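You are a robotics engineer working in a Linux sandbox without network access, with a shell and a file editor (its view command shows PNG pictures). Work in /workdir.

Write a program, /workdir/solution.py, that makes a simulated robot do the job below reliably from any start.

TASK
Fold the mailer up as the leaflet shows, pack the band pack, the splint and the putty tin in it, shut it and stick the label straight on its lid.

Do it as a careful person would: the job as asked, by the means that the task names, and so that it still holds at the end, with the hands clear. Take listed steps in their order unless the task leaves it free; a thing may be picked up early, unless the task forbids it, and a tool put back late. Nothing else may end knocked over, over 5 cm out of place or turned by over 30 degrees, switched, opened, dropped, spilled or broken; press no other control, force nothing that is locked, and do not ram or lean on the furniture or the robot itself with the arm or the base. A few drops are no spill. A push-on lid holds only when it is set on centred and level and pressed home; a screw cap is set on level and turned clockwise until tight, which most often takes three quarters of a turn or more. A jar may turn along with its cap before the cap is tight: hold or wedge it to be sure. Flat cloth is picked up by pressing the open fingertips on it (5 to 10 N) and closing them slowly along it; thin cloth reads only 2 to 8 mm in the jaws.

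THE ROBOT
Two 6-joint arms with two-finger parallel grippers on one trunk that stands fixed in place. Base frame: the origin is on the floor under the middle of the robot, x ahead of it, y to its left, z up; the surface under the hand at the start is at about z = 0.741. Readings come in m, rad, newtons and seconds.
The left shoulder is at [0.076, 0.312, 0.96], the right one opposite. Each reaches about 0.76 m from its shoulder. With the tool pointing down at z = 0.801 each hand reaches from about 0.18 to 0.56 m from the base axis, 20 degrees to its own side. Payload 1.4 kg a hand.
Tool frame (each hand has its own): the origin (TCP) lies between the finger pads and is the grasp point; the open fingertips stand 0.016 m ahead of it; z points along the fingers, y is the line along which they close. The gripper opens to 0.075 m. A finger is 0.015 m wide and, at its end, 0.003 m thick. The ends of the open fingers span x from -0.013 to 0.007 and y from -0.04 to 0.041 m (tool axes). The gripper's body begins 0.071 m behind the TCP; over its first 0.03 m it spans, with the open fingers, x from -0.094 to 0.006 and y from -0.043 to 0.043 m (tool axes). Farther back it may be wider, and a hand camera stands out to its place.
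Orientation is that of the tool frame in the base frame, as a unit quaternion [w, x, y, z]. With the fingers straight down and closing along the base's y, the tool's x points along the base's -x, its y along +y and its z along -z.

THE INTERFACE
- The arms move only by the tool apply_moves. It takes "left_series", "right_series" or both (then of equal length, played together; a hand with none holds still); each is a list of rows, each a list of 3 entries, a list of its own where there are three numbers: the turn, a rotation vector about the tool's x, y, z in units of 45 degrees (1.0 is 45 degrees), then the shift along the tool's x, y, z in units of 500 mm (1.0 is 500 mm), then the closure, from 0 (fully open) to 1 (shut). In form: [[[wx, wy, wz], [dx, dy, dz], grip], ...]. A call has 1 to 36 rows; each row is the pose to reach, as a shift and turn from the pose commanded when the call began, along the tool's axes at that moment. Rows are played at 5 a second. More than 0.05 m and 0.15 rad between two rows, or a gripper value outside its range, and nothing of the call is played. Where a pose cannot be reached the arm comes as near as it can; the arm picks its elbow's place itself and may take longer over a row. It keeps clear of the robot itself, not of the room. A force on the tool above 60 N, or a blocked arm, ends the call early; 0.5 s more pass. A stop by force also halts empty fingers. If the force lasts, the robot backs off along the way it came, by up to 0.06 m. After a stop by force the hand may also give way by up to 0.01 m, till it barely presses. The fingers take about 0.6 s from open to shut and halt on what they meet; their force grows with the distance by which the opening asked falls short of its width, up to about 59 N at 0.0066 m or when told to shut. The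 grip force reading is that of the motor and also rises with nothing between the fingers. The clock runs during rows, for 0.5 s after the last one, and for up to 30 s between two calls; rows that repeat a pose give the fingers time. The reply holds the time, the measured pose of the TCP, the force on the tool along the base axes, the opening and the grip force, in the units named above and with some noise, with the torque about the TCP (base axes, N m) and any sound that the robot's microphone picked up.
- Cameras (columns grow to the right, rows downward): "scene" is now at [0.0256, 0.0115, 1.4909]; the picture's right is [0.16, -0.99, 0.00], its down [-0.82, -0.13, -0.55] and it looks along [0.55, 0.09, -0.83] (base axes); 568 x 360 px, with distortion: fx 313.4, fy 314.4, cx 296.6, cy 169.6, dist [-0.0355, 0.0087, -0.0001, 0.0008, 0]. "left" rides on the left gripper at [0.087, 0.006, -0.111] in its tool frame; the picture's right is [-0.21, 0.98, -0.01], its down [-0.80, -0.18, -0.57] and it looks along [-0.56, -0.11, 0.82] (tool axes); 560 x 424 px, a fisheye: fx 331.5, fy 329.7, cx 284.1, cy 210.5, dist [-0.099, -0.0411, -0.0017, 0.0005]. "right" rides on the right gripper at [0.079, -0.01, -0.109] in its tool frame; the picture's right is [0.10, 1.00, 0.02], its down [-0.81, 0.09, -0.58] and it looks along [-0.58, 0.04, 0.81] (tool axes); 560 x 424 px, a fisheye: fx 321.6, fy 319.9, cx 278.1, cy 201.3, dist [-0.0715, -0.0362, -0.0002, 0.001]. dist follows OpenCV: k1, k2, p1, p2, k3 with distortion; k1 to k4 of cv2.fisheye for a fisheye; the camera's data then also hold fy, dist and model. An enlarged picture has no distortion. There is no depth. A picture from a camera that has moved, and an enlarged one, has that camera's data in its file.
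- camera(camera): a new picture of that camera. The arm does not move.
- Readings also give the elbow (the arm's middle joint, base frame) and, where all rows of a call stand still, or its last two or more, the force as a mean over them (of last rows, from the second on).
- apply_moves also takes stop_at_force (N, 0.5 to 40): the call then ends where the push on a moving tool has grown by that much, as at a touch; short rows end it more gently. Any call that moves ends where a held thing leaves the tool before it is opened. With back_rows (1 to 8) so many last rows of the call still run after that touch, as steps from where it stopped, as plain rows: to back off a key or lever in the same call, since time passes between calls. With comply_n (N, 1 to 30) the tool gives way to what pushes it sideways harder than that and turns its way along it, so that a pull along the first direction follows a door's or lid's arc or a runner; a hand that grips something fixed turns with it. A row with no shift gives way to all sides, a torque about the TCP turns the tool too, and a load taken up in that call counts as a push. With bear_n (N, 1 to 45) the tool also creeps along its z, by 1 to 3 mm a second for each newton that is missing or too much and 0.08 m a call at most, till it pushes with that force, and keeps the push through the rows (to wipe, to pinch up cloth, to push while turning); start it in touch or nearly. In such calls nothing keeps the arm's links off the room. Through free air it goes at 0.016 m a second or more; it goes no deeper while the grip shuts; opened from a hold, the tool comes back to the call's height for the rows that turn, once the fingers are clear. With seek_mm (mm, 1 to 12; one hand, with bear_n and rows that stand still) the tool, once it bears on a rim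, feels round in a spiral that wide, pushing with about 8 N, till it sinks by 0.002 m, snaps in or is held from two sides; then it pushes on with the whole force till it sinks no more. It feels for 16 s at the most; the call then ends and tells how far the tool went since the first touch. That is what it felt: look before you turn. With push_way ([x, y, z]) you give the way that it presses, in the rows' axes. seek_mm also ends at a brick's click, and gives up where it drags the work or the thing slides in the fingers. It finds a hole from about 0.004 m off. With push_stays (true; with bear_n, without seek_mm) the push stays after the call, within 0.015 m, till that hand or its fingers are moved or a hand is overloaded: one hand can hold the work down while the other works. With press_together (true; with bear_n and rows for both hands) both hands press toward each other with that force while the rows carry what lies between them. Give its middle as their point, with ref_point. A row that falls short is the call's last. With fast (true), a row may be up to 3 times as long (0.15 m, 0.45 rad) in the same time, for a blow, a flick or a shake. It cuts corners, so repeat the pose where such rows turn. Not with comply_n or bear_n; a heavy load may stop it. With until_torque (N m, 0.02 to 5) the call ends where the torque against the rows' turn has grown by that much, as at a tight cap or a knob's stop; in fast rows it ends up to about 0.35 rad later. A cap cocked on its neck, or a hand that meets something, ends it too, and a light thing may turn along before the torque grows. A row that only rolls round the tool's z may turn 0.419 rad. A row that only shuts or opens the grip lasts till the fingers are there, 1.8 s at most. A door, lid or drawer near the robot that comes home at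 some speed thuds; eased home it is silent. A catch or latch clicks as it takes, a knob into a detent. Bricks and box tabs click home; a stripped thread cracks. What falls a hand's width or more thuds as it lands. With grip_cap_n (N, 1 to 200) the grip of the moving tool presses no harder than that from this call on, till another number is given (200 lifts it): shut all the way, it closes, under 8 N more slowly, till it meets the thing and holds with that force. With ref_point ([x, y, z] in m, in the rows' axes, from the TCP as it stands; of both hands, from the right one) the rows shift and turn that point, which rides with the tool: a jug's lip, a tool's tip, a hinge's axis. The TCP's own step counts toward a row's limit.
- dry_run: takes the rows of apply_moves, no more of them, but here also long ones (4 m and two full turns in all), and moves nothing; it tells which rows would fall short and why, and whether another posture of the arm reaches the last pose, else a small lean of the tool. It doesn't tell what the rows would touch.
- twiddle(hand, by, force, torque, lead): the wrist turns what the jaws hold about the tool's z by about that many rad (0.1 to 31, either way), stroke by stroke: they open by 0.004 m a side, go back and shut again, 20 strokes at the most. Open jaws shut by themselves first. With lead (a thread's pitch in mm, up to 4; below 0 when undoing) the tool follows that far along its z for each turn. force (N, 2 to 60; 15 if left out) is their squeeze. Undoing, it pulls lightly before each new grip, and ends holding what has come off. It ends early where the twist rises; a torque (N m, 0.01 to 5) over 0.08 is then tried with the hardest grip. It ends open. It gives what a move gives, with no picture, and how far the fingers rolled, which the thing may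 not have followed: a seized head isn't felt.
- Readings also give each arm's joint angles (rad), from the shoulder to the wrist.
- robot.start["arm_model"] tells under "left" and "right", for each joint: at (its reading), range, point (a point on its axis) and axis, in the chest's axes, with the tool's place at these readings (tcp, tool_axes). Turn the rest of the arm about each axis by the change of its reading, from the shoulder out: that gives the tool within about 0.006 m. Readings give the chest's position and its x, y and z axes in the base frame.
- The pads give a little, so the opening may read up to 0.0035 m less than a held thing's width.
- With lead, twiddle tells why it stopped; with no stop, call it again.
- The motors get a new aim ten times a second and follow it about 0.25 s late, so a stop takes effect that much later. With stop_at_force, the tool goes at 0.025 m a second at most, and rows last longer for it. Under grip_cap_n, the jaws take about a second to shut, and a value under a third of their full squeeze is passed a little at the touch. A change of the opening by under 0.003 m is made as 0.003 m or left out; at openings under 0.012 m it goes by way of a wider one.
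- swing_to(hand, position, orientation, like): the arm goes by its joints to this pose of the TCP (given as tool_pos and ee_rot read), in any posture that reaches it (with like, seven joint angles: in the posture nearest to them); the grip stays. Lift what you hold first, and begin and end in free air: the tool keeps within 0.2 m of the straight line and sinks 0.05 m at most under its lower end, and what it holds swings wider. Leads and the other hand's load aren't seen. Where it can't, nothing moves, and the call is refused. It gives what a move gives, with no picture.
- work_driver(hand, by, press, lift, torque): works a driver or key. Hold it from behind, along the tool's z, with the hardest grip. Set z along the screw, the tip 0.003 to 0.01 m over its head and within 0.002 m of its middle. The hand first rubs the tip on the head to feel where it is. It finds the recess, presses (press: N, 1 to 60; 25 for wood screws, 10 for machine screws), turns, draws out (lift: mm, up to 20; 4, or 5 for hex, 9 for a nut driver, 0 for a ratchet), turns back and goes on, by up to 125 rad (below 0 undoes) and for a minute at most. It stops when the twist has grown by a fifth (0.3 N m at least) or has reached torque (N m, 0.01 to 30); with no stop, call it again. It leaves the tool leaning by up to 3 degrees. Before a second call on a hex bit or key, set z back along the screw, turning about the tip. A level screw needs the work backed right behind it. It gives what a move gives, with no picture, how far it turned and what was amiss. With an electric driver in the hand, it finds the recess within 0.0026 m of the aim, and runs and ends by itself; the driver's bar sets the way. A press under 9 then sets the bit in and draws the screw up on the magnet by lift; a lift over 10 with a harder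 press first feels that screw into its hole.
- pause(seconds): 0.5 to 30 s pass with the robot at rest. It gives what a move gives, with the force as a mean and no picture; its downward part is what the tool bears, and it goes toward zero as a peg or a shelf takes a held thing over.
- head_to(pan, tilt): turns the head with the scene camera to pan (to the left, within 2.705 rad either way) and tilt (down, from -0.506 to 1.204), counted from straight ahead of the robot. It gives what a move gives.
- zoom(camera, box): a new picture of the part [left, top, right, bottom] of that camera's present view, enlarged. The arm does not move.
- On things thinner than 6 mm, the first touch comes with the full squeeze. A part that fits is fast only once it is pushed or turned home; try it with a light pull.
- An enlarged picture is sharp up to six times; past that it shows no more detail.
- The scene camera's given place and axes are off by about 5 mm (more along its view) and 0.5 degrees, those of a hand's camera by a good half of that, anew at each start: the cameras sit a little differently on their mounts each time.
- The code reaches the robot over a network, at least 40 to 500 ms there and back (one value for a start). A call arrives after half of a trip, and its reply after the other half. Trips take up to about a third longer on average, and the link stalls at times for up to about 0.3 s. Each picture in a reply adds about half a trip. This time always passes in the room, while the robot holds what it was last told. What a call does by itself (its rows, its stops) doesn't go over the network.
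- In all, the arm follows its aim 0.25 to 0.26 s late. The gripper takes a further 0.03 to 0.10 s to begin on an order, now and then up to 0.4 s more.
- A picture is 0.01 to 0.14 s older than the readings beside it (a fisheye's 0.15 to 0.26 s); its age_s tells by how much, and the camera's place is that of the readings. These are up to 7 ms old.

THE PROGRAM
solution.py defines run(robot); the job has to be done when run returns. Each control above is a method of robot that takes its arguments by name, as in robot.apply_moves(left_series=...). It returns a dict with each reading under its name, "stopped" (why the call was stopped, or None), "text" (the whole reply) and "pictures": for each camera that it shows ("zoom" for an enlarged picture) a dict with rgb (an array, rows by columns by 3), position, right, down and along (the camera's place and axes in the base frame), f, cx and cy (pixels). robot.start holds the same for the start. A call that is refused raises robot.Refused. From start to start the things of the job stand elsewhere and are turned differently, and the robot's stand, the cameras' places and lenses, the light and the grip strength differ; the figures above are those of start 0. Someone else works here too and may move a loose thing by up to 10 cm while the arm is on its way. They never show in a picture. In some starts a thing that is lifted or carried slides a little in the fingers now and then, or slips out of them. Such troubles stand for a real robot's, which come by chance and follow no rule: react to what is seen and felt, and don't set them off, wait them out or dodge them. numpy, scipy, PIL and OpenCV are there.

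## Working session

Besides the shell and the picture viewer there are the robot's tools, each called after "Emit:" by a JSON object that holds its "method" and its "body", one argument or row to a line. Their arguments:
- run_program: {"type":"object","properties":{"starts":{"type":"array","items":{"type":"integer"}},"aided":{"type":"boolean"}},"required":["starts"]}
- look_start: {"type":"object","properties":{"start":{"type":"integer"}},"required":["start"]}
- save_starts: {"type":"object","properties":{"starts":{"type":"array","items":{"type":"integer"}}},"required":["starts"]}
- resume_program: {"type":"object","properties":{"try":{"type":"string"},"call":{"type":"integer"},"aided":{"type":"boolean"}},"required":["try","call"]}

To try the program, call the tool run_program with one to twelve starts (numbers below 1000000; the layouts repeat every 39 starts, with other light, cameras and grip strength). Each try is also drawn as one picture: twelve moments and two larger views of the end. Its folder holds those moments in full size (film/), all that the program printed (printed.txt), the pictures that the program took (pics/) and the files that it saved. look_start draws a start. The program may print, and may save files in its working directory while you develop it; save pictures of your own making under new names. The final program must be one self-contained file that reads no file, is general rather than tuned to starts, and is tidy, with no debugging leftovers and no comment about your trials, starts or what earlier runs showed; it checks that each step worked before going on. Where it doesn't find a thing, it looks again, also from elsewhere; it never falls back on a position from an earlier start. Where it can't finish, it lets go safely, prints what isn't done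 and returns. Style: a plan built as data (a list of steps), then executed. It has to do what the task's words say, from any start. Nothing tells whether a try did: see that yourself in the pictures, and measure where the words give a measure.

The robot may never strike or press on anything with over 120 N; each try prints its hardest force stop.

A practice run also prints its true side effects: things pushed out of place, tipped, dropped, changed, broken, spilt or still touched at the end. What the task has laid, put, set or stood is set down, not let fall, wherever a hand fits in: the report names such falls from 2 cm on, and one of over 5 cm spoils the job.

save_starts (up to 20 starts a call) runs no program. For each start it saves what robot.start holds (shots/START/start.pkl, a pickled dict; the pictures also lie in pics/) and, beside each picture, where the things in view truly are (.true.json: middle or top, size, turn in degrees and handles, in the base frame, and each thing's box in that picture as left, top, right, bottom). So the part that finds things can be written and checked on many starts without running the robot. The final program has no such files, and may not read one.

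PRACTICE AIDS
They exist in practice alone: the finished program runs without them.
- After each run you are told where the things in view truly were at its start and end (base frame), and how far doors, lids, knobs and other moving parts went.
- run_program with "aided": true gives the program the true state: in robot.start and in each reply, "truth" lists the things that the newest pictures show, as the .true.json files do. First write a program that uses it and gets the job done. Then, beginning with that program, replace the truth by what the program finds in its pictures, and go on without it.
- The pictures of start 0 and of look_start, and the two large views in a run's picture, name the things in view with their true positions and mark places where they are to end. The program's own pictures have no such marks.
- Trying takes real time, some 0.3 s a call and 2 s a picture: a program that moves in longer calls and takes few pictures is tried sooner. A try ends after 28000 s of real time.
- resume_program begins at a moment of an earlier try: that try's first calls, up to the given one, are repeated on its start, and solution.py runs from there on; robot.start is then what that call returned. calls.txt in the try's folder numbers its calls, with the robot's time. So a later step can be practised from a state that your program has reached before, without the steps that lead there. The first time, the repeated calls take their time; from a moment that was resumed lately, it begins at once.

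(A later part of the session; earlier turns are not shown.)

```bash
cd /workdir && awk '/^class Arm/,0' src/motion.py; cat > tmp/t2.py <<'E'
import sys;sys.path.insert(0,'tools');sys.path.insert(0,'.')
from fsn import *
def rsnap(run,what,k=0):
    L=[l for l in open(f'/workdir/runs/{run}/log.txt') if l.startswith('STEP')];i=[j for j,l in enumerate(L) if what in l][k]
    s=pickle.load(open(f'/workdir/runs/{run}/snaps.pkl','rb'))[i];b=bench(int(run.split('start')[1])%39);vars(b).update(s['bench']);b.items={n:Item(**i) for n,i in b.items.items()}
    for h,a in b.arms.items(): a.errors,a.mount=s['arms'][h]
    return b
if __name__=='__main__':
  for r in (40,42,52,62,77):
    b=rsnap(f'120_start{r}','fold the tuck')
    st=b.plan('left',flap_bending('left','tuck',b.angles,82,43,5));P=inverse(b.mailer)@st.poses
    print(r,'%.1f'%st.cost,P[1,:3,2]*9,P[1,:3,0]*9,P[7,:3,2]*9,solve_arm('left',st.poses)[1]*100)
E
python3 tmp/t2.py; sed -n '/^def rsnap/,/return b/p' tmp/t2.py >> tools/fsn.py
```

```text
class Arm:
    """One arm: what it was told, what it reads, and how its true pose differs from the read one."""

    # wrist zeros, turn and shift of the base, sag of four joints, play of two, turn and shift of the camera
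    USUAL = np.array([0] * 9 + [0.0005, 0.0002, 0.0005, 0.0003, 0.0025, 0.0015] + [0] * 6, float)
    SPREAD = np.array([0.04] * 3 + [0.011] * 3 + [0.009] * 3 + [0.0003, 0.0003, 0.002, 0.001, 0.0015, 0.001]
                      + [0.005] * 3 + [0.003] * 3)

    def __init__(self, hand, start):
        self.hand = hand
        self.errors = self.USUAL
        self.load = 0.0  # radius of what it carries
        self.wariness = 0.0  # a wider berth for the robot itself, after it has balked
        self.update(start)
        self.closure = float(np.clip(1 - self.opening / FULL_OPENING, 0, 1))
        self.told = self.sent = self.read
        self.trend = np.zeros(6)
        self.mount = inverse(self.read) @ View(start["pictures"][hand]).given

    def update(self, reply):
        self.read = read_pose(reply, self.hand)
        self.opening = reply[self.hand + "_opening"]
        self.force = np.array(reply[self.hand + "_contact_force"])

    def send(self, read):
        """The pose to send for a wanted reading: each joint is led by as much as its friction holds it back."""
        before, q = solve_arm(self.hand, np.array([self.told, read]))[0]
        self.trend = np.clip(self.trend + (q - before) / 0.004, -1, 1)
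        led = forward(self.hand, q + JOINT_LAG * self.trend)[0]
        self.told, self.sent = read, blend(self.sent, led, 1 / max(1, *np.divide(gap(self.sent, led), (0.049, 0.147))))
        return self.sent

    @staticmethod
    def _bend(torques, errors):
        bend = np.zeros_like(torques)
        bend[..., 3:] += errors[:3]
        bend[..., 1:5] += errors[9:13] * torques[..., 1:5]
        bend[..., 3:5] += errors[13:15] * np.tanh(torques[..., 3:5] / 0.1)
        return bend

    def _base(self, errors):
        return pose(None, errors[6:9]) @ about(ARM_BASE[self.hand], errors[3:6])

    def true_at(self, q, torques, errors):
        return self._base(errors) @ forward(self.hand, q + self._bend(torques, errors))[0]

    def to_true(self, read):
        q = solve_arm(self.hand, read)[0]
        return self.true_at(q, gravity_torques(self.hand, q), self.errors)

    def read_joints(self, true):
        q = solve_arm(self.hand, inverse(self._base(self.errors)) @ true)[0]
        return np.clip(q - self._bend(gravity_torques(self.hand, q), self.errors), JOINT_LOW + 0.02, JOINT_HIGH - 0.02)

    def to_read(self, true):
        return forward(self.hand, self.read_joints(true))[0]

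    def camera_mount(self, errors=None):
        errors = self.errors if errors is None else errors
        return self.mount @ pose(rot(errors[15:18]), errors[18:21])

    @property
    def at(self):
        return self.to_true(self.read)

    @property
    def aim(self):
        return self.to_true(self.told)


class Rig:
    """The robot, moved by true poses of its tools."""

    def __init__(self, robot):
        self.robot = robot
        self.arms = {hand: Arm(hand, robot.start) for hand in HANDS}
        self.reply = robot.start
        self.heard = ""

    def note(self, reply):
        self.reply = reply
        self.heard += reply["text"]
        for arm in self.arms.values():
            arm.update(reply)
        return reply

    def wait(self, seconds=0.5):
        self.note(self.robot.pause(seconds=seconds))

    def come_to_rest(self, hand):
        """After a stop, makes the commanded pose known again: it becomes the one that is read."""
        arm, read = self.arms[hand], self.arms[hand].read
        with contextlib.suppress(self.robot.Refused):
            self.note(self.robot.swing_to(hand=hand, position=read[:3, 3].tolist(), orientation=quaternion(read),
                                          like=reading_from_joints(hand, solve_arm(hand, read)[0])))
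        arm.told = arm.sent = read

    def move(self, paths, speed=0.1, **options):
        """Plays paths of equal length together: {hand: [pose or (pose, closure), ...]}."""
        return self.play(self.rows_along({hand: [(self.arms[hand].to_read(goal[0]), goal[1]) if isinstance(goal, tuple)
                                                 else (self.arms[hand].to_read(goal), None) for goal in path]
                                          for hand, path in paths.items()}, speed), **options)

    def rows_along(self, paths, speed):
        rows = {hand: [] for hand in paths}
        last = {hand: (self.arms[hand].told, self.arms[hand].closure) for hand in paths}
        for goals, pace in zip(zip(*paths.values()), np.broadcast_to(speed, len(next(iter(paths.values()))))):
            goals = {hand: (T, last[hand][1] if closure is None else closure) for hand, (T, closure) in zip(paths, goals)}
            gaps = np.array([gap(last[hand][0], goals[hand][0]) for hand in paths])
            count = max(1, math.ceil(5 * np.max(gaps / [pace, 0.5]) - 0.05))
            shares = np.arange(1, count + 1) / count
            for hand in paths:
                (A, a), (B, b) = last[hand], goals[hand]
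                rows[hand] += zip(blend(A, B, shares), a + (b - a) * shares)
            last = goals
        return rows

    def follow(self, hand, joints, closure):
        """Goes through joint vectors as briskly as rows allow."""
        q = np.vstack([np.linspace(a, b, 200) for a, b in zip(joints, joints[1:])])
        T = forward(hand, q)[0]
        shifts, turns = gap(T[:-1], T[1:])
        rows = np.cumsum(np.maximum(shifts / 0.033, turns / 0.105))
        count = max(1, math.ceil(rows[-1]))
        chosen = np.searchsorted(rows, rows[-1] * np.arange(1, count + 1) / count - 1e-9) + 1
        return self.play({hand: [(read, closure) for read in self.arms[hand].to_read(T[chosen])]})

    def play(self, rows, slips=4, **options):
        """Plays rows of read poses and closures; tells whether all were played to the full.

        Card that only brushes both fingers stops the robot like a lost thing: so many such slips are passed over.
        """
        total = len(next(iter(rows.values())))
        size = math.ceil(total / math.ceil(total / 36))
        for first in range(0, total, size):
            series, before = {}, {hand: dict(vars(self.arms[hand])) for hand in rows}
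            for hand, steps in rows.items():
                arm, steps = self.arms[hand], steps[first:first + size]
                moves = inverse(arm.sent) @ np.array([arm.send(T) for T, _ in steps])
                series[hand + "_series"] = [[(rotvec(T[:3, :3]) / (45 * DEG)).tolist(), (T[:3, 3] / 0.5).tolist(),
                                             float(np.clip(closure, 0, 1))] for T, (_, closure) in zip(moves, steps)]
                arm.closure = steps[-1][1]
            try:
                reply = self.note(self.robot.apply_moves(**series, **options))
            except self.robot.Refused as refusal:
                for hand in rows:
                    vars(self.arms[hand]).update(before[hand])
                raise Trouble(f"a move was refused: {refusal}") from refusal
            if not reply["stopped"] and "out of reach" not in reply["text"]:
                continue
            for arm in self.arms.values():
                arm.wariness += 0.008 * bool(re.search("would meet|near the", reply["text"]) and arm.wariness < 0.02)
            wanted = {hand: [(arm.told, arm.closure)] for hand, arm in self.arms.items()}
            slipped = re.search(r"row (\d+).*left the tool", reply["text"])
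            for hand in HANDS if slipped else rows:
                if reply["stopped"] or f"{hand} hand out of reach" in reply["text"]:
                    self.come_to_rest(hand)
            if not (slipped and slips):
                return False
            rest = {hand: steps[min(first + int(slipped[1]), total) - 1:] for hand, steps in rows.items()}
            wanted.update({hand: steps[:1] for hand, steps in rest.items()})
            return self.play(self.rows_along(wanted, 0.16), slips - 1) and self.play(rest, slips - 1, **options)
        return True

    def grip(self, hand, closure, **options):
        return self.play({hand: [(self.arms[hand].told, closure)] * 2}, **options)
40 4.6 [7 0 -6] [-6 0 -7] [7 6 -1] [42 51 51 88 98 79 60 15 63 88 88 87 77]
42 4.4 [7 -0 -6] [-6 -0 -7] [7 6 -1] [34 46 46 85 94 79 59 19 62 89 89 88 79]
52 4.6 [7 -0 -6] [-6 -0 -7] [7 6 -1] [28 56 56 79 87 70 48 14 52 80 80 80 73]
62 6.1 [7 -0 -6] [-6 -0 -7] [7 6 -1] [4 38 38 73 73 68 50 16 54 70 70 69 57]
77 6.0 [7 -0 -6] [-6 -0 -7] [7 6 -1] [4 38 38 73 72 68 48 17 51 70 70 69 55]
```

```bash
cd /workdir && cat > g.sh <<'E'
# sh g.sh RUN FROM [N]: condensed log from a step on
awk -v a="$2" '/^STEP/&&$0~a{p=1} p' runs/$1/log.txt | grep -vE "not at|why|ITEM|MOVED (band|splint|putty)" | sed -E 's/\[[0-9]+s\] //; s/ cpu [0-9]+//; s/ z\[[-0-9 ]+\]//g; s/ c\[[0-9 ]+\] [0-9]+s//; s/ err\[[-0-9 ]+\] [-0-9.]+//; s/; the commanded pose is now the measured one//' | sed -E "s/${X:- [LR](o|t|i|fe|be)=[-0-9(!)]+}//g; s/  +/ /g" | cut -c1-${W:-130} | head -${3:-30}
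E
sh g.sh 120_start77 "bend the lid" 48; echo; sh g.sh 120_start62 "shut the lid" 16; echo;  sh g.sh 120_start52 "shut the lid" 22; for r in 39 66; do echo; sh g.sh 120_start$r "bend the lid" 22; done
```

```text
STEP [1338s #633] bend the lid's wings (0)
 SEEN [393 57 752] -97 | F=89 B=90 Lw=51 Rw=49
STEP [1375s #645] fold the tuck flap (0)
 SEEN [391 56 752] -98 | F=89 B=90 tuck=41 Lw=51 Rw=48
STEP [1405s #655] fold the tuck flap (1)
 DRAG 2 to [410 40 752] -90, got to [410 40 752] -90
 MOVED mailer [-2 0 -5] 0 step_back>travel>let_go
 SEEN [405 38 752] -90 | F=88 B=89 lid=3 tuck=135 Lw=47 Rw=45
 MOVED mailer [8 -59 0] -8 begin>travel>follow
 >> stopped in row 6 (left hand): the held thing left the tool work_flaps
 MOVED mailer [-3 -4 0] 1 
 SEEN [414 -29 752] -97 | F=89 B=90 tuck=135 Lw=51 Rw=49
STEP [1454s #679] fold the left wing (0)
 DRAG 3 to [410 40 752] -90, got to [410 40 752] -90
 SEEN [410 40 752] -90 | F=88 B=90 tuck=135 Lw=52 Rw=50
 SEEN [410 40 752] -90 | F=89 B=90 lid=-3 tuck=135 Lw=92 Rw=52
STEP [1518s #706] fold the right wing (0)
 SEEN [410 40 752] -90 | F=89 B=89 tuck=135 Lw=93 Rw=93
STEP [1561s #723] shut the lid (0)
 MOVED mailer [-90 -7 0] 7 
 11/11 lag[-6 -22 -18]: l tip[-19 -35 77] F[-1 1 15] o61 lid=86
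 MOVED mailer [-11 5 0] 2 
 SEEN [312 38 752] -81 | F=89 B=92 lid=93 tuck=92(!41) Lw=92 Rw=92
 SEEN [309 38 752] -81 | F=115 B=90 lid=53 tuck=92(!41) Lw=92 Rw=85(!92)
STEP [1586s #731] shut the lid (1)
PRINT Could not shut the lid: the left hand has no room at stop 0 of its stroke @drag>plan>plan_stroke.
 SEEN [309 38 752] -81 | F=115 B=90 lid=94 tuck=92(!41) Lw=92 Rw=67(!92)
STEP [1586s #732] fold the right wing (1)
PRINT Could not fold the right wing: there is no place for the mailer where the hands have room @bring_to>best_place.
 SEEN [309 38 752] -81 | F=115 B=90 lid=96 tuck=92(!41) Lw=92 Rw=67(!92)
STEP [1586s #733] fold the right wing (2)
PRINT Could not fold the right wing: there is no place for the mailer where the hands have room @bring_to>best_place.
 SEEN [310 38 752] -81 | F=89 B=91 lid=96 tuck=92(!41) Lw=92 Rw=67(!92)
STEP [1586s #734] fold the right wing (3)
PRINT Could not fold the right wing: there is no place for the mailer where the hands have room @bring_to>best_place.
 SEEN [310 38 752] -81 | F=89 B=91 lid=96 tuck=92(!41) Lw=92 Rw=67(!92)
STEP [1586s #735] fold the right wing (4)
PRINT Could not fold the right wing: there is no place for the mailer where the hands have room @bring_to>best_place.
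 SEEN [310 38 752] -81 | F=89 B=90 lid=96 tuck=92(!41) Lw=92 Rw=65(!92)
END [1586s #736] real 2511
PRINT Not done: fold the right wing; shut the lid; stick the label on

STEP [1784s #801] shut the lid (0)
 MOVED mailer [-4 1 0] 0 
 11/11 lag[-2 -19 -12]: l tip[-23 -39 71] F[-2 1 14] o60 lid=74
 MOVED mailer [-7 2 0] 1 
 SEEN [399 46 749] -89 | F=88 B=91 lid=92 tuck=84(!101) Lw=92 Rw=92
 SEEN [399 46 749] -89 | F=89 B=91 lid=92 tuck=84(!101) Lw=92 Rw=71
STEP [1808s #809] fold the right wing (1)
PRINT Could not fold the right wing: there is no place for the mailer where the hands have room @bring_to>best_place.
 SEEN [399 46 749] -89 | F=89 B=91 lid=92 tuck=84(!101) Lw=92 Rw=72
STEP [1808s #810] fold the right wing (2)
PRINT Could not fold the right wing: there is no place for the mailer where the hands have room @bring_to>best_place.
 SEEN [399 46 749] -89 | F=89 B=91 lid=92 tuck=84(!101) Lw=92 Rw=71
STEP [1808s #811] fold the right wing (3)
PRINT Could not fold the right wing: there is no place for the mailer where the hands have room @bring_to>best_place.
 SEEN [399 46 749] -89 | F=89 B=90 lid=93 tuck=84(!101) Lw=92 Rw=72
STEP [1808s #812] fold the right wing (4)

STEP [1871s #847] shut the lid (0)
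 MOVED mailer [11 0 0] -1 
 11/11 lag[1 -6 -8]: l tip[-26 -52 67] F[-1 -2 12] o62 tuck=97 lid=82
 SEEN [422 34 743] -89 | F=89 B=90 lid=92 tuck=84 Lw=67(!96) Rw=92
 SEEN [422 34 743] -90 | lid=90 tuck=92
STEP [1894s #855] stick the label on (0)
 LABEL [513 -182 818] -63 dz0.1
 MOVED mailer [3 -3 0] 0 stick_label>hold>bear_down
 hanging [440 16 873] -90.0 43
 44/44 lag[-0 0 1]: r tip[-23 -25 84] F[3 -4 -0] o0 l tip[-73 -19 77] F[-2 -0 10] o0 lid=83
END [1977s #885] real 3190
PRINT Done.
```

```bash
cd /workdir && ls runs/120_start40/pics | tail -5; for p in 40:687 42:730 52:855 62:809 77:731; do ls runs/120_start${p%:*}/pics/${p#*:}_*.png; done; python3 tools/pic.py 120_start40:687 120_start42:730 120_start52:855 120_start62:809 120_start77:731 120_start40:679 cols=3 scale=0.7
```

```text
767_right.png
768_zoom.json
768_zoom.png
782_zoom.json
782_zoom.png
runs/120_start42/pics/730_zoom.pngls: cannot access 'runs/120_start40/pics/687_*.png': No such file or directory
ls: cannot access 'runs/120_start52/pics/855_*.png': No such file or directory
ls: cannot access 'runs/120_start62/pics/809_*.png': No such file or directory
ls: cannot access 'runs/120_start77/pics/731_*.png': No such file or directory
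```

View /workdir/tmp/m.png

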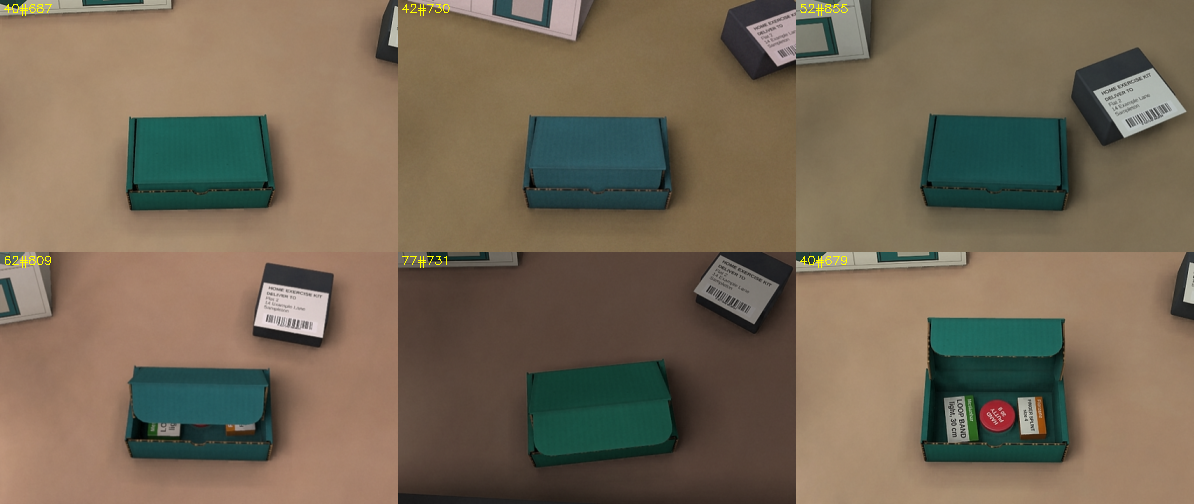

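```bash
cd /workdir && grep -h "STUCK" runs/*/log.txt | cut -c1-90 | tail -8; grep -l "STUCK" runs/*/log.txt | tr '\n' ' '; grep -h ">>.*\(shut_lid\|lid\)" runs/*/log.txt | cut -c1-150 | tail -5; sh g.sh 120_start42 "shut the lid .1" 24; grep -n "click\|sound" runs/120_start40/log.txt | cut -c1-140
```

```text
   >> [287s] stopped in row 12 (right hand): the force on the tool passed its limit at 78 N (the readings are from after the stop); the commanded pose
   >> [128s] stopped in row 14 (left hand): the force on the tool passed its limit at 81 N (the readings are from after the stop); the commanded pose 
   >> [157s] stopped in row 13 (left hand): the force on the tool passed its limit at 70 N (the readings are from after the stop); the commanded pose 
   >> [180s] stopped in row 17 (left hand): the force on the tool passed its limit at 67 N (the readings are from after the stop); the commanded pose 
   >> [212s] stopped in row 21 (left hand): the force on the tool passed its limit at 69 N (the readings are from after the stop); the commanded pose 
STEP [1670s #730] shut the lid (1)
 11/11 lag[3 6 3]: l tip[-28 -64 54] F[-1 -2 10] o61 tuck=97
 MOVED mailer [4 -1 0] 0 
 SEEN [433 18 748] -85 | F=89 B=90 lid=92 tuck=84 Lw=92 Rw=92
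 SEEN [433 18 748] -85 | F=89 B=90 lid=93 tuck=83 Lw=71(!91) Rw=68
STEP [1696s #738] fold the left wing (1)
PRINT Could not fold the left wing: there is no place for the mailer where the hands have room @bring_to>best_place.
 SEEN [433 18 748] -85 | F=89 B=90 lid=92 tuck=83 Lw=70(!91) Rw=68
STEP [1696s #739] fold the left wing (2)
PRINT Could not fold the left wing: there is no place for the mailer where the hands have room @bring_to>best_place.
 SEEN [433 18 748] -85 | F=89 B=90 lid=92 tuck=83 Lw=71(!91) Rw=67
STEP [1696s #740] fold the left wing (3)
PRINT Could not fold the left wing: there is no place for the mailer where the hands have room @bring_to>best_place.
 SEEN [433 18 748] -85 | F=89 B=90 lid=92 tuck=83 Lw=70(!91) Rw=67
STEP [1696s #741] fold the left wing (4)
PRINT Could not fold the left wing: there is no place for the mailer where the hands have room @bring_to>best_place.
 SEEN [433 18 748] -85 | F=89 B=90 lid=93 tuck=83 Lw=71(!91) Rw=67
END [1696s #742] real 2622
PRINT Not done: fold the left wing; fold the right wing; shut the lid; stick the label on
80:   >> [1073s]  heard: click, click lock_side
106:   >> [1311s]  heard: click, click lock_side
```

```bash
cd /workdir && ls runs/120_start42/pics | tail -22 | grep png | tr '\n' ' '; python3 - <<'E'
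import pickle,glob
for r in (40,42,52,62):
    B=pickle.load(open(f'runs/120_start{r}/bads.pkl','rb'))
    print(r,[(b['call'],{k:v for k,v in b['truth'].items() if k in('lid','tuck','front','back')}) for b in B if b['guesses'][-1]['lid']>20][:4])
E
grep -l "shut the lid\|shut_lid" runs/*/log.txt | tr '\n' ' '; python3 tools/pic.py 120_start40:688,782 120_start42:729,737 120_start52:856 cols=3 scale=0.7
```

```text
786_zoom.png 793_zoom.png 794_zoom.png 795_zoom.png 801_zoom.png 802_zoom.png 803_zoom.png 804_zoom.png 805_zoom.png 806_zoom.png 807_zoom.png 40 [(685, {}), (687, {})]
42 [(728, {}), (730, {}), (736, {}), (738, {})]
52 [(853, {}), (855, {})]
62 [(807, {'tuck': 100.6}), (809, {'tuck': 100.6}), (810, {'tuck': 100.6}), (811, {'tuck': 100.6})]
runs/093_start12/log.txt runs/107_start12/log.txt runs/111_start25/log.txt runs/114_start0/log.txt runs/114_start1/log.txt runs/114_start12/log.txt runs/114_start13/log.txt runs/114_start18/log.txt runs/114_start20/log.txt runs/114_start23/log.txt runs/114_start3/log.txt runs/114_start30/log.txt runs/114_start36/log.txt runs/114_start5/log.txt runs/114_start9/log.txt runs/120_start39/log.txt runs/120_start40/log.txt runs/120_start41/log.txt runs/120_start42/log.txt runs/120_start46/log.txt runs/120_start51/log.txt runs/120_start52/log.txt runs/120_start57/log.txt runs/120_start59/log.txt runs/120_start62/log.txt runs/120_start66/log.txt runs/120_start77/log.txt 
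```

View /workdir/tmp/m.png

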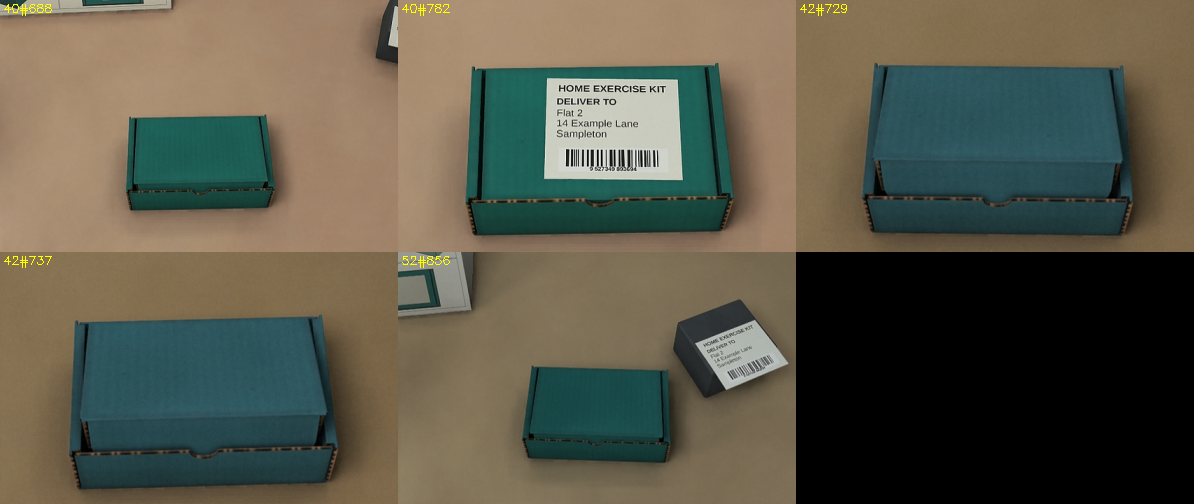

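```bash
cd /workdir && awk '$2>1639 && $2<1643' runs/120_start42/calls.txt; cat > exp/l1.py <<'E'
def tell(b,tag):
    b.rig.grip('right',b.arms['right'].closure);T=TRUE_ANGLES
    log(f" [{NOW[0]:.0f}] {tag}: tip{b.tip('left')} F{b.mailer[:3,:3].T@b.arms['left'].force} |",*(n+' %.1f'%T[n]+'?'*(n not in FRESH) for n in ('lid','tuck','front','left wing','right wing') if n in T))
def go(b):
    st=b.plan("left", lid_lowering("left", b.angles))
    rest=b.begin(st);b.play(rest[:5])
    for k in range(5,11): b.play(rest[k:k+1]);tell(b,k)
    b.rig.wait(3);b.play(st[-2:-1]);tell(b,'off');shot(b,(0,0,60))
    for h in (5,12,25,50,90):
        b.rig.move({'left':[pose(None,h*MM*EZ)@st.poses[-2]]},0.05);tell(b,h)
    b.angles['lid']=45;b.step_back();tell(b,'parked');shot(b,(0,0,60))
    st=b.plan('left',[touch((-10,-44,65+h),EZ,near(2,(0.3,0.3,-1),30),force=-p*EZ,angles=SHUT,without=('lid',)) for h,p in ((90,0),(0,0),(0,10),(0,0),(10,0),(25,0),(90,0))])
    for dwell in (3,30):
        b.play(b.begin(st)[:2]);b.rig.wait(dwell);tell(b,'pressed')
        for k in range(3,7): b.play(st[k:k+1]);tell(b,k)
        b.rig.wait(10);tell(b,'later')
    b.step_back();shot(b,(0,0,60))
E
sh r.sh 120_start42 722 l1
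```

```text
721 1641.1 s apply_moves
722 1641.3 s zoom
```

Emit:
{"method": "resume_program", "body": {
  "try": "120_start42",
  "call": 722,
  "aided": true
}}

```text
start 42: the program ran to its end; ended at 1789 s after 69 calls; force stops 0; side effects: none; picture: runs/138_start42/film.png
truly, at the start (base frame, m): mailer middle [0.408, -0.012, 0.748], turned -125.0 degrees; band pack middle [0.351, 0.244, 0.756], turned -4.0 degrees; mailer inside top [0.412, -0.015, 0.75], turned -125.0 degrees; splint middle [0.482, -0.425, 0.755], turned 66.0 degrees; putty tin middle [0.627, 0.16, 0.756], turned 38.0 degrees; label middle [0.662, -0.281, 0.822], turned -62.0 degrees; mailer right wall top middle [0.312, -0.152, 0.748], turned to 0.0 degrees (shut 90.0, open 0.0); mailer right inner wall middle [0.292, -0.18, 0.748], turned to 0.0 degrees (shut 90.0, open 0.0); mailer right outer wall middle [0.332, -0.123, 0.748], turned to 0.0 degrees (shut 90.0, open 0.0); mailer right back ear middle [0.411, -0.169, 0.748], turned to 0.0 degrees (shut 90.0, open 0.0); mailer front wall middle [0.332, 0.04, 0.748], turned to 0.0 degrees (shut 90.0, open 0.0); mailer left front ear middle [0.405, 0.145, 0.748], turned to -0.0 degrees (shut 90.0, open 0.0); mailer right front ear middle [0.26, -0.065, 0.748], turned to -0.0 degrees (shut 90.0, open 0.0); mailer right lid wing middle [0.495, -0.213, 0.748], turned to 0.0 degrees (shut 90.0, open 0.0); mailer left outer wall middle [0.485, 0.099, 0.748], turned to 0.0 degrees (shut 90.0, open 0.0); mailer back wall middle [0.485, -0.065, 0.748], turned to -0.0 degrees (shut 90.0, open 0.0)
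truly, at the end (base frame, m): mailer middle [0.474, 0.027, 0.748], turned -89.0 degrees; band pack middle [0.481, -0.032, 0.759], turned 1.0 degrees; mailer inside top [0.478, 0.027, 0.75], turned -89.0 degrees; splint middle [0.48, 0.086, 0.758], turned 0.0 degrees; putty tin middle [0.482, 0.028, 0.759], turned 29.0 degrees; label middle [0.662, -0.281, 0.822], turned -62.0 degrees; mailer left lid wing middle [0.47, 0.119, 0.828], turned to 91.1 degrees (shut 90.0, open 0.0); mailer left wall top middle [0.472, 0.127, 0.811], turned to 91.0 degrees (shut 90.0, open 0.0); mailer left outer wall middle [0.472, 0.131, 0.78], turned to 89.6 degrees (shut 90.0, open 0.0); mailer left inner wall middle [0.472, 0.124, 0.78], turned to 88.4 degrees (shut 90.0, open 0.0)
truly, parts that move: mailer right wall top turns from 90 (shut) to 0 (open) degrees: 0 at the start, 0 to 93.6 on the way, 92.9 at the end; mailer right inner wall turns from 90 (shut) to 0 (open) degrees: 0 at the start, 0 to 108.8 on the way, 86.3 at the end; mailer right outer wall turns from 90 (shut) to 0 (open) degrees: 0 at the start, 0 to 90.9 on the way, 89.6 at the end; mailer right back ear turns from 90 (shut) to 0 (open) degrees: 0 at the start, -29.3 to 144.4 on the way, 89.5 at the end; mailer front wall turns from 90 (shut) to 0 (open) degrees: 0 at the start, 0 to 149.3 on the way, 90.7 at the end; mailer left front ear turns from 90 (shut) to 0 (open) degrees: -0 at the start, -31.9 to 147 on the way, 89.5 at the end; mailer right front ear turns from 90 (shut) to 0 (open) degrees: -0 at the start, -31.9 to 146.1 on the way, 89.6 at the end; mailer right lid wing turns from 90 (shut) to 0 (open) degrees: 0 at the start, -2.4 to 154.8 on the way, 90.9 at the end
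```

```bash
cd /workdir; cut -c1-150 runs/138*/log.txt | grep -v "MOVED [bsp]" | head -60
```

```text
 [1659] 5: tip[-25 -14 129] F[-0 1 2] | lid 40.3 tuck 132.7 front 89.4 left wing 91.2 right wing 91.0
 [1662] 6: tip[-27 -26 109] F[-0 0 3] | lid 54.4 tuck 129.4 front 89.4 left wing 91.2 right wing 91.0
   MOVED mailer [1664s] [7 -1 0] -1 
 [1665] 7: tip[-25 -30 88] F[-1 -1 3] | lid 68.9 tuck 123.9 front 89.4 left wing 91.2 right wing 91.0
 [1667] 8: tip[-24 -38 84] F[-0 3 6] | lid 62.9 tuck 102.5 front 88.0 left wing 91.2 right wing 91.0
   MOVED mailer [1668s] [-4 -1 -1] 0 
 [1670] 9: tip[-23 -40 79] F[-1 1 8] | lid 67.5 tuck 101.6 front 87.4 left wing 91.2 right wing 91.0
 [1672] 10: tip[-24 -39 75] F[-1 -0 15] | lid 71.8 tuck 100.5 front 87.1 left wing 91.2 right wing 91.0
 [1678] off: tip[-23 -38 76] F[-1 1 5] | lid 71.4 tuck 100.7 front 87.3 left wing 91.2 right wing 91.0
 [1680] 5: tip[-23 -41 76] F[-0 1 2] | lid 71.9 tuck 101.9 front 89.0 left wing 91.2 right wing 91.0
   MOVED mailer [1681s] [-4 1 0] 0 run>go
 [1682] 12: tip[-24 -45 77] F[-0 1 0] | lid 71.6 tuck 102.1 front 89.1 left wing 91.2 right wing 91.0
   MOVED mailer [1684s] [-8 2 0] 1 run>go
 [1685] 25: tip[-26 -51 86] F[-0 0 0] | lid 65.2 tuck 103.5 front 89.1 left wing 91.2 right wing 91.0
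   MOVED mailer [1686s] [-7 1 0] 2 run>go
 [1687] 50: tip[-28 -55 107] F[-1 1 -0] | lid 50.1 tuck 99.8 front 89.2 left wing 91.2 right wing 91.0
 [1690] 90: tip[-29 -57 147] F[-0 -0 0] | lid 43.6 tuck 97.1 front 89.2 left wing 91.1 right wing 91.0
 [1695] parked: tip[-433 -159 235] F[0 -0 0] | lid 43.6? tuck 97.1? front 89.2? left wing 91.1 right wing 91.0
   MOVED mailer [1702s] [32 -1 0] -1 
 [1707] pressed: tip[-10 -49 72] F[0 -0 10] | lid 86.3 tuck 53.7 front 91.2 left wing 91.1 right wing 90.9
 [1709] 3: tip[-7 -48 74] F[-1 -1 4] | lid 86.1 tuck 56.8 front 91.2 left wing 91.1 right wing 90.9
 [1711] 4: tip[-7 -47 82] F[-1 -0 -0] | lid 82.6 tuck 76.8 front 91.1 left wing 91.1 right wing 90.9
 [1714] 5: tip[-6 -46 96] F[0 1 -0] | lid 75.3 tuck 78.1 front 91.0 left wing 91.1 right wing 90.9
 [1716] 6: tip[-7 -47 160] F[0 0 -0] | lid 53.5 tuck 78.4 front 90.9 left wing 91.1 right wing 90.9
 [1728] later: tip[-7 -47 160] F[-1 -1 0] | lid 53.5 tuck 78.4 front 90.9 left wing 91.1 right wing 90.9
   MOVED mailer [1732s] [22 4 0] -2 
 [1764] pressed: tip[-32 -70 39] F[1 -0 1] | lid 74.3 tuck 88.9 front 90.7 left wing 91.1 right wing 90.9
   MOVED mailer [1765s] [7 -5 0] 0 
 [1766] 3: tip[-9 -47 69] F[-1 -0 -2] | lid 54.3 tuck 90.1 front 90.7 left wing 91.1 right wing 90.9
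 [1768] 4: tip[-8 -46 78] F[0 1 -0] | lid 53.5 tuck 90.1 front 90.7 left wing 91.1 right wing 90.9
 [1771] 5: tip[-8 -46 93] F[-0 1 -1] | lid 53.5 tuck 90.1 front 90.7 left wing 91.1 right wing 90.9
 [1774] 6: tip[-9 -46 158] F[-0 -0 -1] | lid 53.5 tuck 90.1 front 90.7 left wing 91.1 right wing 90.9
 [1785] later: tip[-9 -46 158] F[1 -0 -0] | lid 53.5 tuck 90.1 front 90.7 left wing 91.1 right wing 90.9
```

```bash
cd /workdir; ls; wc -l src/*.py; ls runs | tail -5
```

```text
__pycache__
b.sh
clean.py
exp
f.sh
fs.sh
g.sh
l.sh
log.txt
ls.sh
old
pics
r.sh
runs
s.sh
shots
solution.py
src
start0
tmp
tools
v.sh
    76 src/blank.py
   263 src/core.py
   349 src/fold.py
    70 src/label.py
   204 src/look.py
   416 src/motion.py
   153 src/pack.py
    97 src/plan.py
   119 src/shut.py
   238 src/sight.py
   148 src/slide.py
   167 src/survey.py
   278 src/work.py
  2578 total
135_start51
135_start62
136_start51
137_start51
138_start42
```

```bash
cd /workdir; cat src/shut.py
```

```text
# ---------------------------------------------------------------- shutting the lid

SHUT = {"lid": 90, "tuck": 92, "left wing": 92, "right wing": 92, "front": 90, "back": 90}
LID_TOP = np.array([0, 0, 65]) * MM


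def flap_spot(hand, flap, radius):
    """A place of the flat blank (mm) on a flap of the lid, so far from its crease."""
    return (SIDE[hand] * 20, 244 + radius) if flap == "tuck" else (SIDE[hand] * (92.2 + radius), 186)


def flap_bending(hand, flap, angles, over, rest, press):
    """Stops that take a flap of the standing lid by its faces, bend it over and let it go where it should rest."""
    s, now = SIDE[hand], angles[flap]
    skews = np.arange(20, 71, 10)

    def stop(angle, opening=0, back=0):
        grasp = astride(flap, *flap_spot(hand, flap, 20), {**angles, flap: angle}, [angle], 270 - s * skews,
                        closure=closure_for(opening), force=(0, 0, 0 if opening else -press), speed=0.08)
        return replace(grasp, poses=grasp.poses @ pose(None, -back * MM * EZ), costs=np.tile((skews / 30 - 1.6) ** 2, 2))

    return ([stop(now, 40, 65), stop(now, 40), stop(now)] + [stop(angle) for angle in np.linspace(now, over, 6)[1:]]
            + [stop((over + rest) / 2), stop(rest), stop(rest, 40), stop(rest, 40, 5), stop(rest, 40, 65)])


def flap_nipping(hand, flap, angles):
    """Stops that roll a bent flap over with one finger and nip it flat against the lid."""
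    lid, now = folded(angles)["lid"][:3, :3], angles[flap]
    inward, out = lid[:, 2], lid @ np.cross(EZ, PANELS[flap][2])

    def stop(angle, off=0):
        then = {**angles, flap: angle}
        place = folded(then)[flap]
        point = apply(place, np.array([*flap_spot(hand, flap, 38), 0]) * MM) / MM + off * out
        opening = 38 * math.sin(max(angle, 90) * DEG) + np.interp(angle, (110, 135, 170), (16, 7, 2))
        like = both(near(2, -out, 70), near(1, inward, np.interp(angle, (90, 150), (30, 17)), True))
        push = np.interp(angle, (now, now + 40, 130, 170), (0, 1, 0.8, 0)) * (5 if flap == "tuck" else 3.2)
        return touch(point, -place[:3, 2], like, inward, angles=then, closure=closure_for(opening), speed=0.04,
                     without=(flap, "lid"), force=-push * out)

    way = [stop(now, 22)] + [stop(angle) for angle in np.linspace(now, 172 if flap == "tuck" else 158, 7)]
    return way + eased([stop(95, 30)] + [stop(angle) for angle in (95, 115, 135, 155)])


def work_flaps(bench, *strokes):
    strokes = [bench.begin(stroke) for stroke in strokes]
    for part, dwell in ((slice(2), 0.5), (slice(2, -5), 6), (slice(-5, -2), 0.5)):
        bench.play(*(stroke[part] for stroke in strokes))
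        bench.rig.wait(dwell)
    bench.play(*(stroke[-2:] for stroke in strokes))
    for stroke in strokes:
        flap = stroke.stops[-1].without[0]
        bench.angles[flap] = stroke.stops[-1].angles[flap]


def bend_wings(bench, attempt):
    """Bends both wings at once: their twists on the box then cancel."""
    work_flaps(bench, *(bench.plan(hand, flap_bending(hand, f"{hand} wing", bench.angles, 90, 48, 2)) for hand in HANDS))


def fold_tuck(bench, attempt):
    stops = flap_nipping if bench.angles["tuck"] > 28 else partial(flap_bending, over=82, rest=43, press=5)
    work_flaps(bench, bench.plan("left", stops("left", "tuck", bench.angles)))


def fold_wing(bench, attempt, hand):
    s, angles = SIDE[hand], bench.angles
    stroke = bench.plan(hand, flap_nipping(hand, f"{hand} wing", angles))
    grasps = [astride("front", -s * x, -96, angles, [angles["front"]], 90 - s * np.arange(0, 41, 10)) for x in (0, 20, 40)]
    bench.clamp(OTHER[hand], bench.holding_pose(OTHER[hand], either(grasps), [stroke], 18), 18)
    work_flaps(bench, stroke)


def lid_lowering(hand, angles):
    """Stops that lower the lid by its fold: one finger pushes the lid, the other guides the tuck behind the front wall."""
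    x, flaps = SIDE[hand] * 25, ("lid", "tuck", "front", "left wing", "right wing")

    def stop(angle, wider=0, guide=0.0, press=0.0, high=0):
        then, lean = {**angles, "lid": angle}, np.interp(angle, (0, 70, 90), (-12, 38, 15))
        place, slant = folded(then)["lid"], min(angle - lean, 34) * DEG
        opening = 26 / math.cos(slant)
        point = apply(place, np.array([x, 231 - opening * math.sin(slant), 0]) * MM) / MM
        turns, costs = leaning(-EY, lean, (0,))
        return touch(point + high * (EZ - 0.25 * place[:3, 2]), -place[:3, 2], lambda _: costs, EY, turns, angles=then,
                     closure=closure_for(opening + wider), force=place[:3, :3] @ (0, -guide, press), without=flaps, speed=0.05)

    return ([stop(angles["lid"], 12, high=40), stop(angles["lid"], 12, high=14)]
            + [stop(angle, 0, 3.5, 2 * bool(k)) for k, angle in enumerate(np.linspace(angles["lid"], 73, 7))]
            + [stop(75, 30, 0, 3), stop(84, 30, 0, 5), stop(90, 30, 0, 10), stop(90, 30), stop(50, 30, high=40)])


def check_lid(bench):
    """A half-open lid has much the outline of a shut one, but shows edges where that would be plain."""
    bench.achieved.discard("lid")
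    find_mailer(bench)
    view = bench.eyes.close_up(apply(bench.mailer, LID_TOP), 0.16, 0.1)
    top = LID_TOP + np.stack(np.meshgrid(np.arange(-82, 83), np.arange(-46, 50), [0]), -1)[:, :, 0] * MM
    shades = cv2.blur(hues(sample(view.rgb, view.project(apply(bench.mailer, top)))), (15, 5))
    steps = np.linalg.norm(shades[7:] - shades[:-7], axis=2)
    if bench.angles["lid"] > 85 and steps.mean(1).max() < 0.08:
        bench.angles.update(SHUT)
        bench.achieved.add("lid")
    else:
        bench.seen["lid"] = bench.angles["lid"] = min(bench.angles["lid"], 50)


def shut_lid(bench, attempt):
    plan_labelling(bench)  # once it is shut, the box cannot be moved
    stroke = bench.plan("left", lid_lowering("left", bench.angles))
    bench.play(bench.begin(stroke)[:-2])
    home = bench.short_of(stroke[:-2])[2] > -5 * MM
    bench.rig.wait(3 if home else 0.5)
    bench.play(stroke[-2:])
    bench.angles["lid"] = 45
    bench.step_back()
    bench.seen, bench.angles = bench.angles, {**bench.angles, **SHUT}
    check_lid(bench)
```

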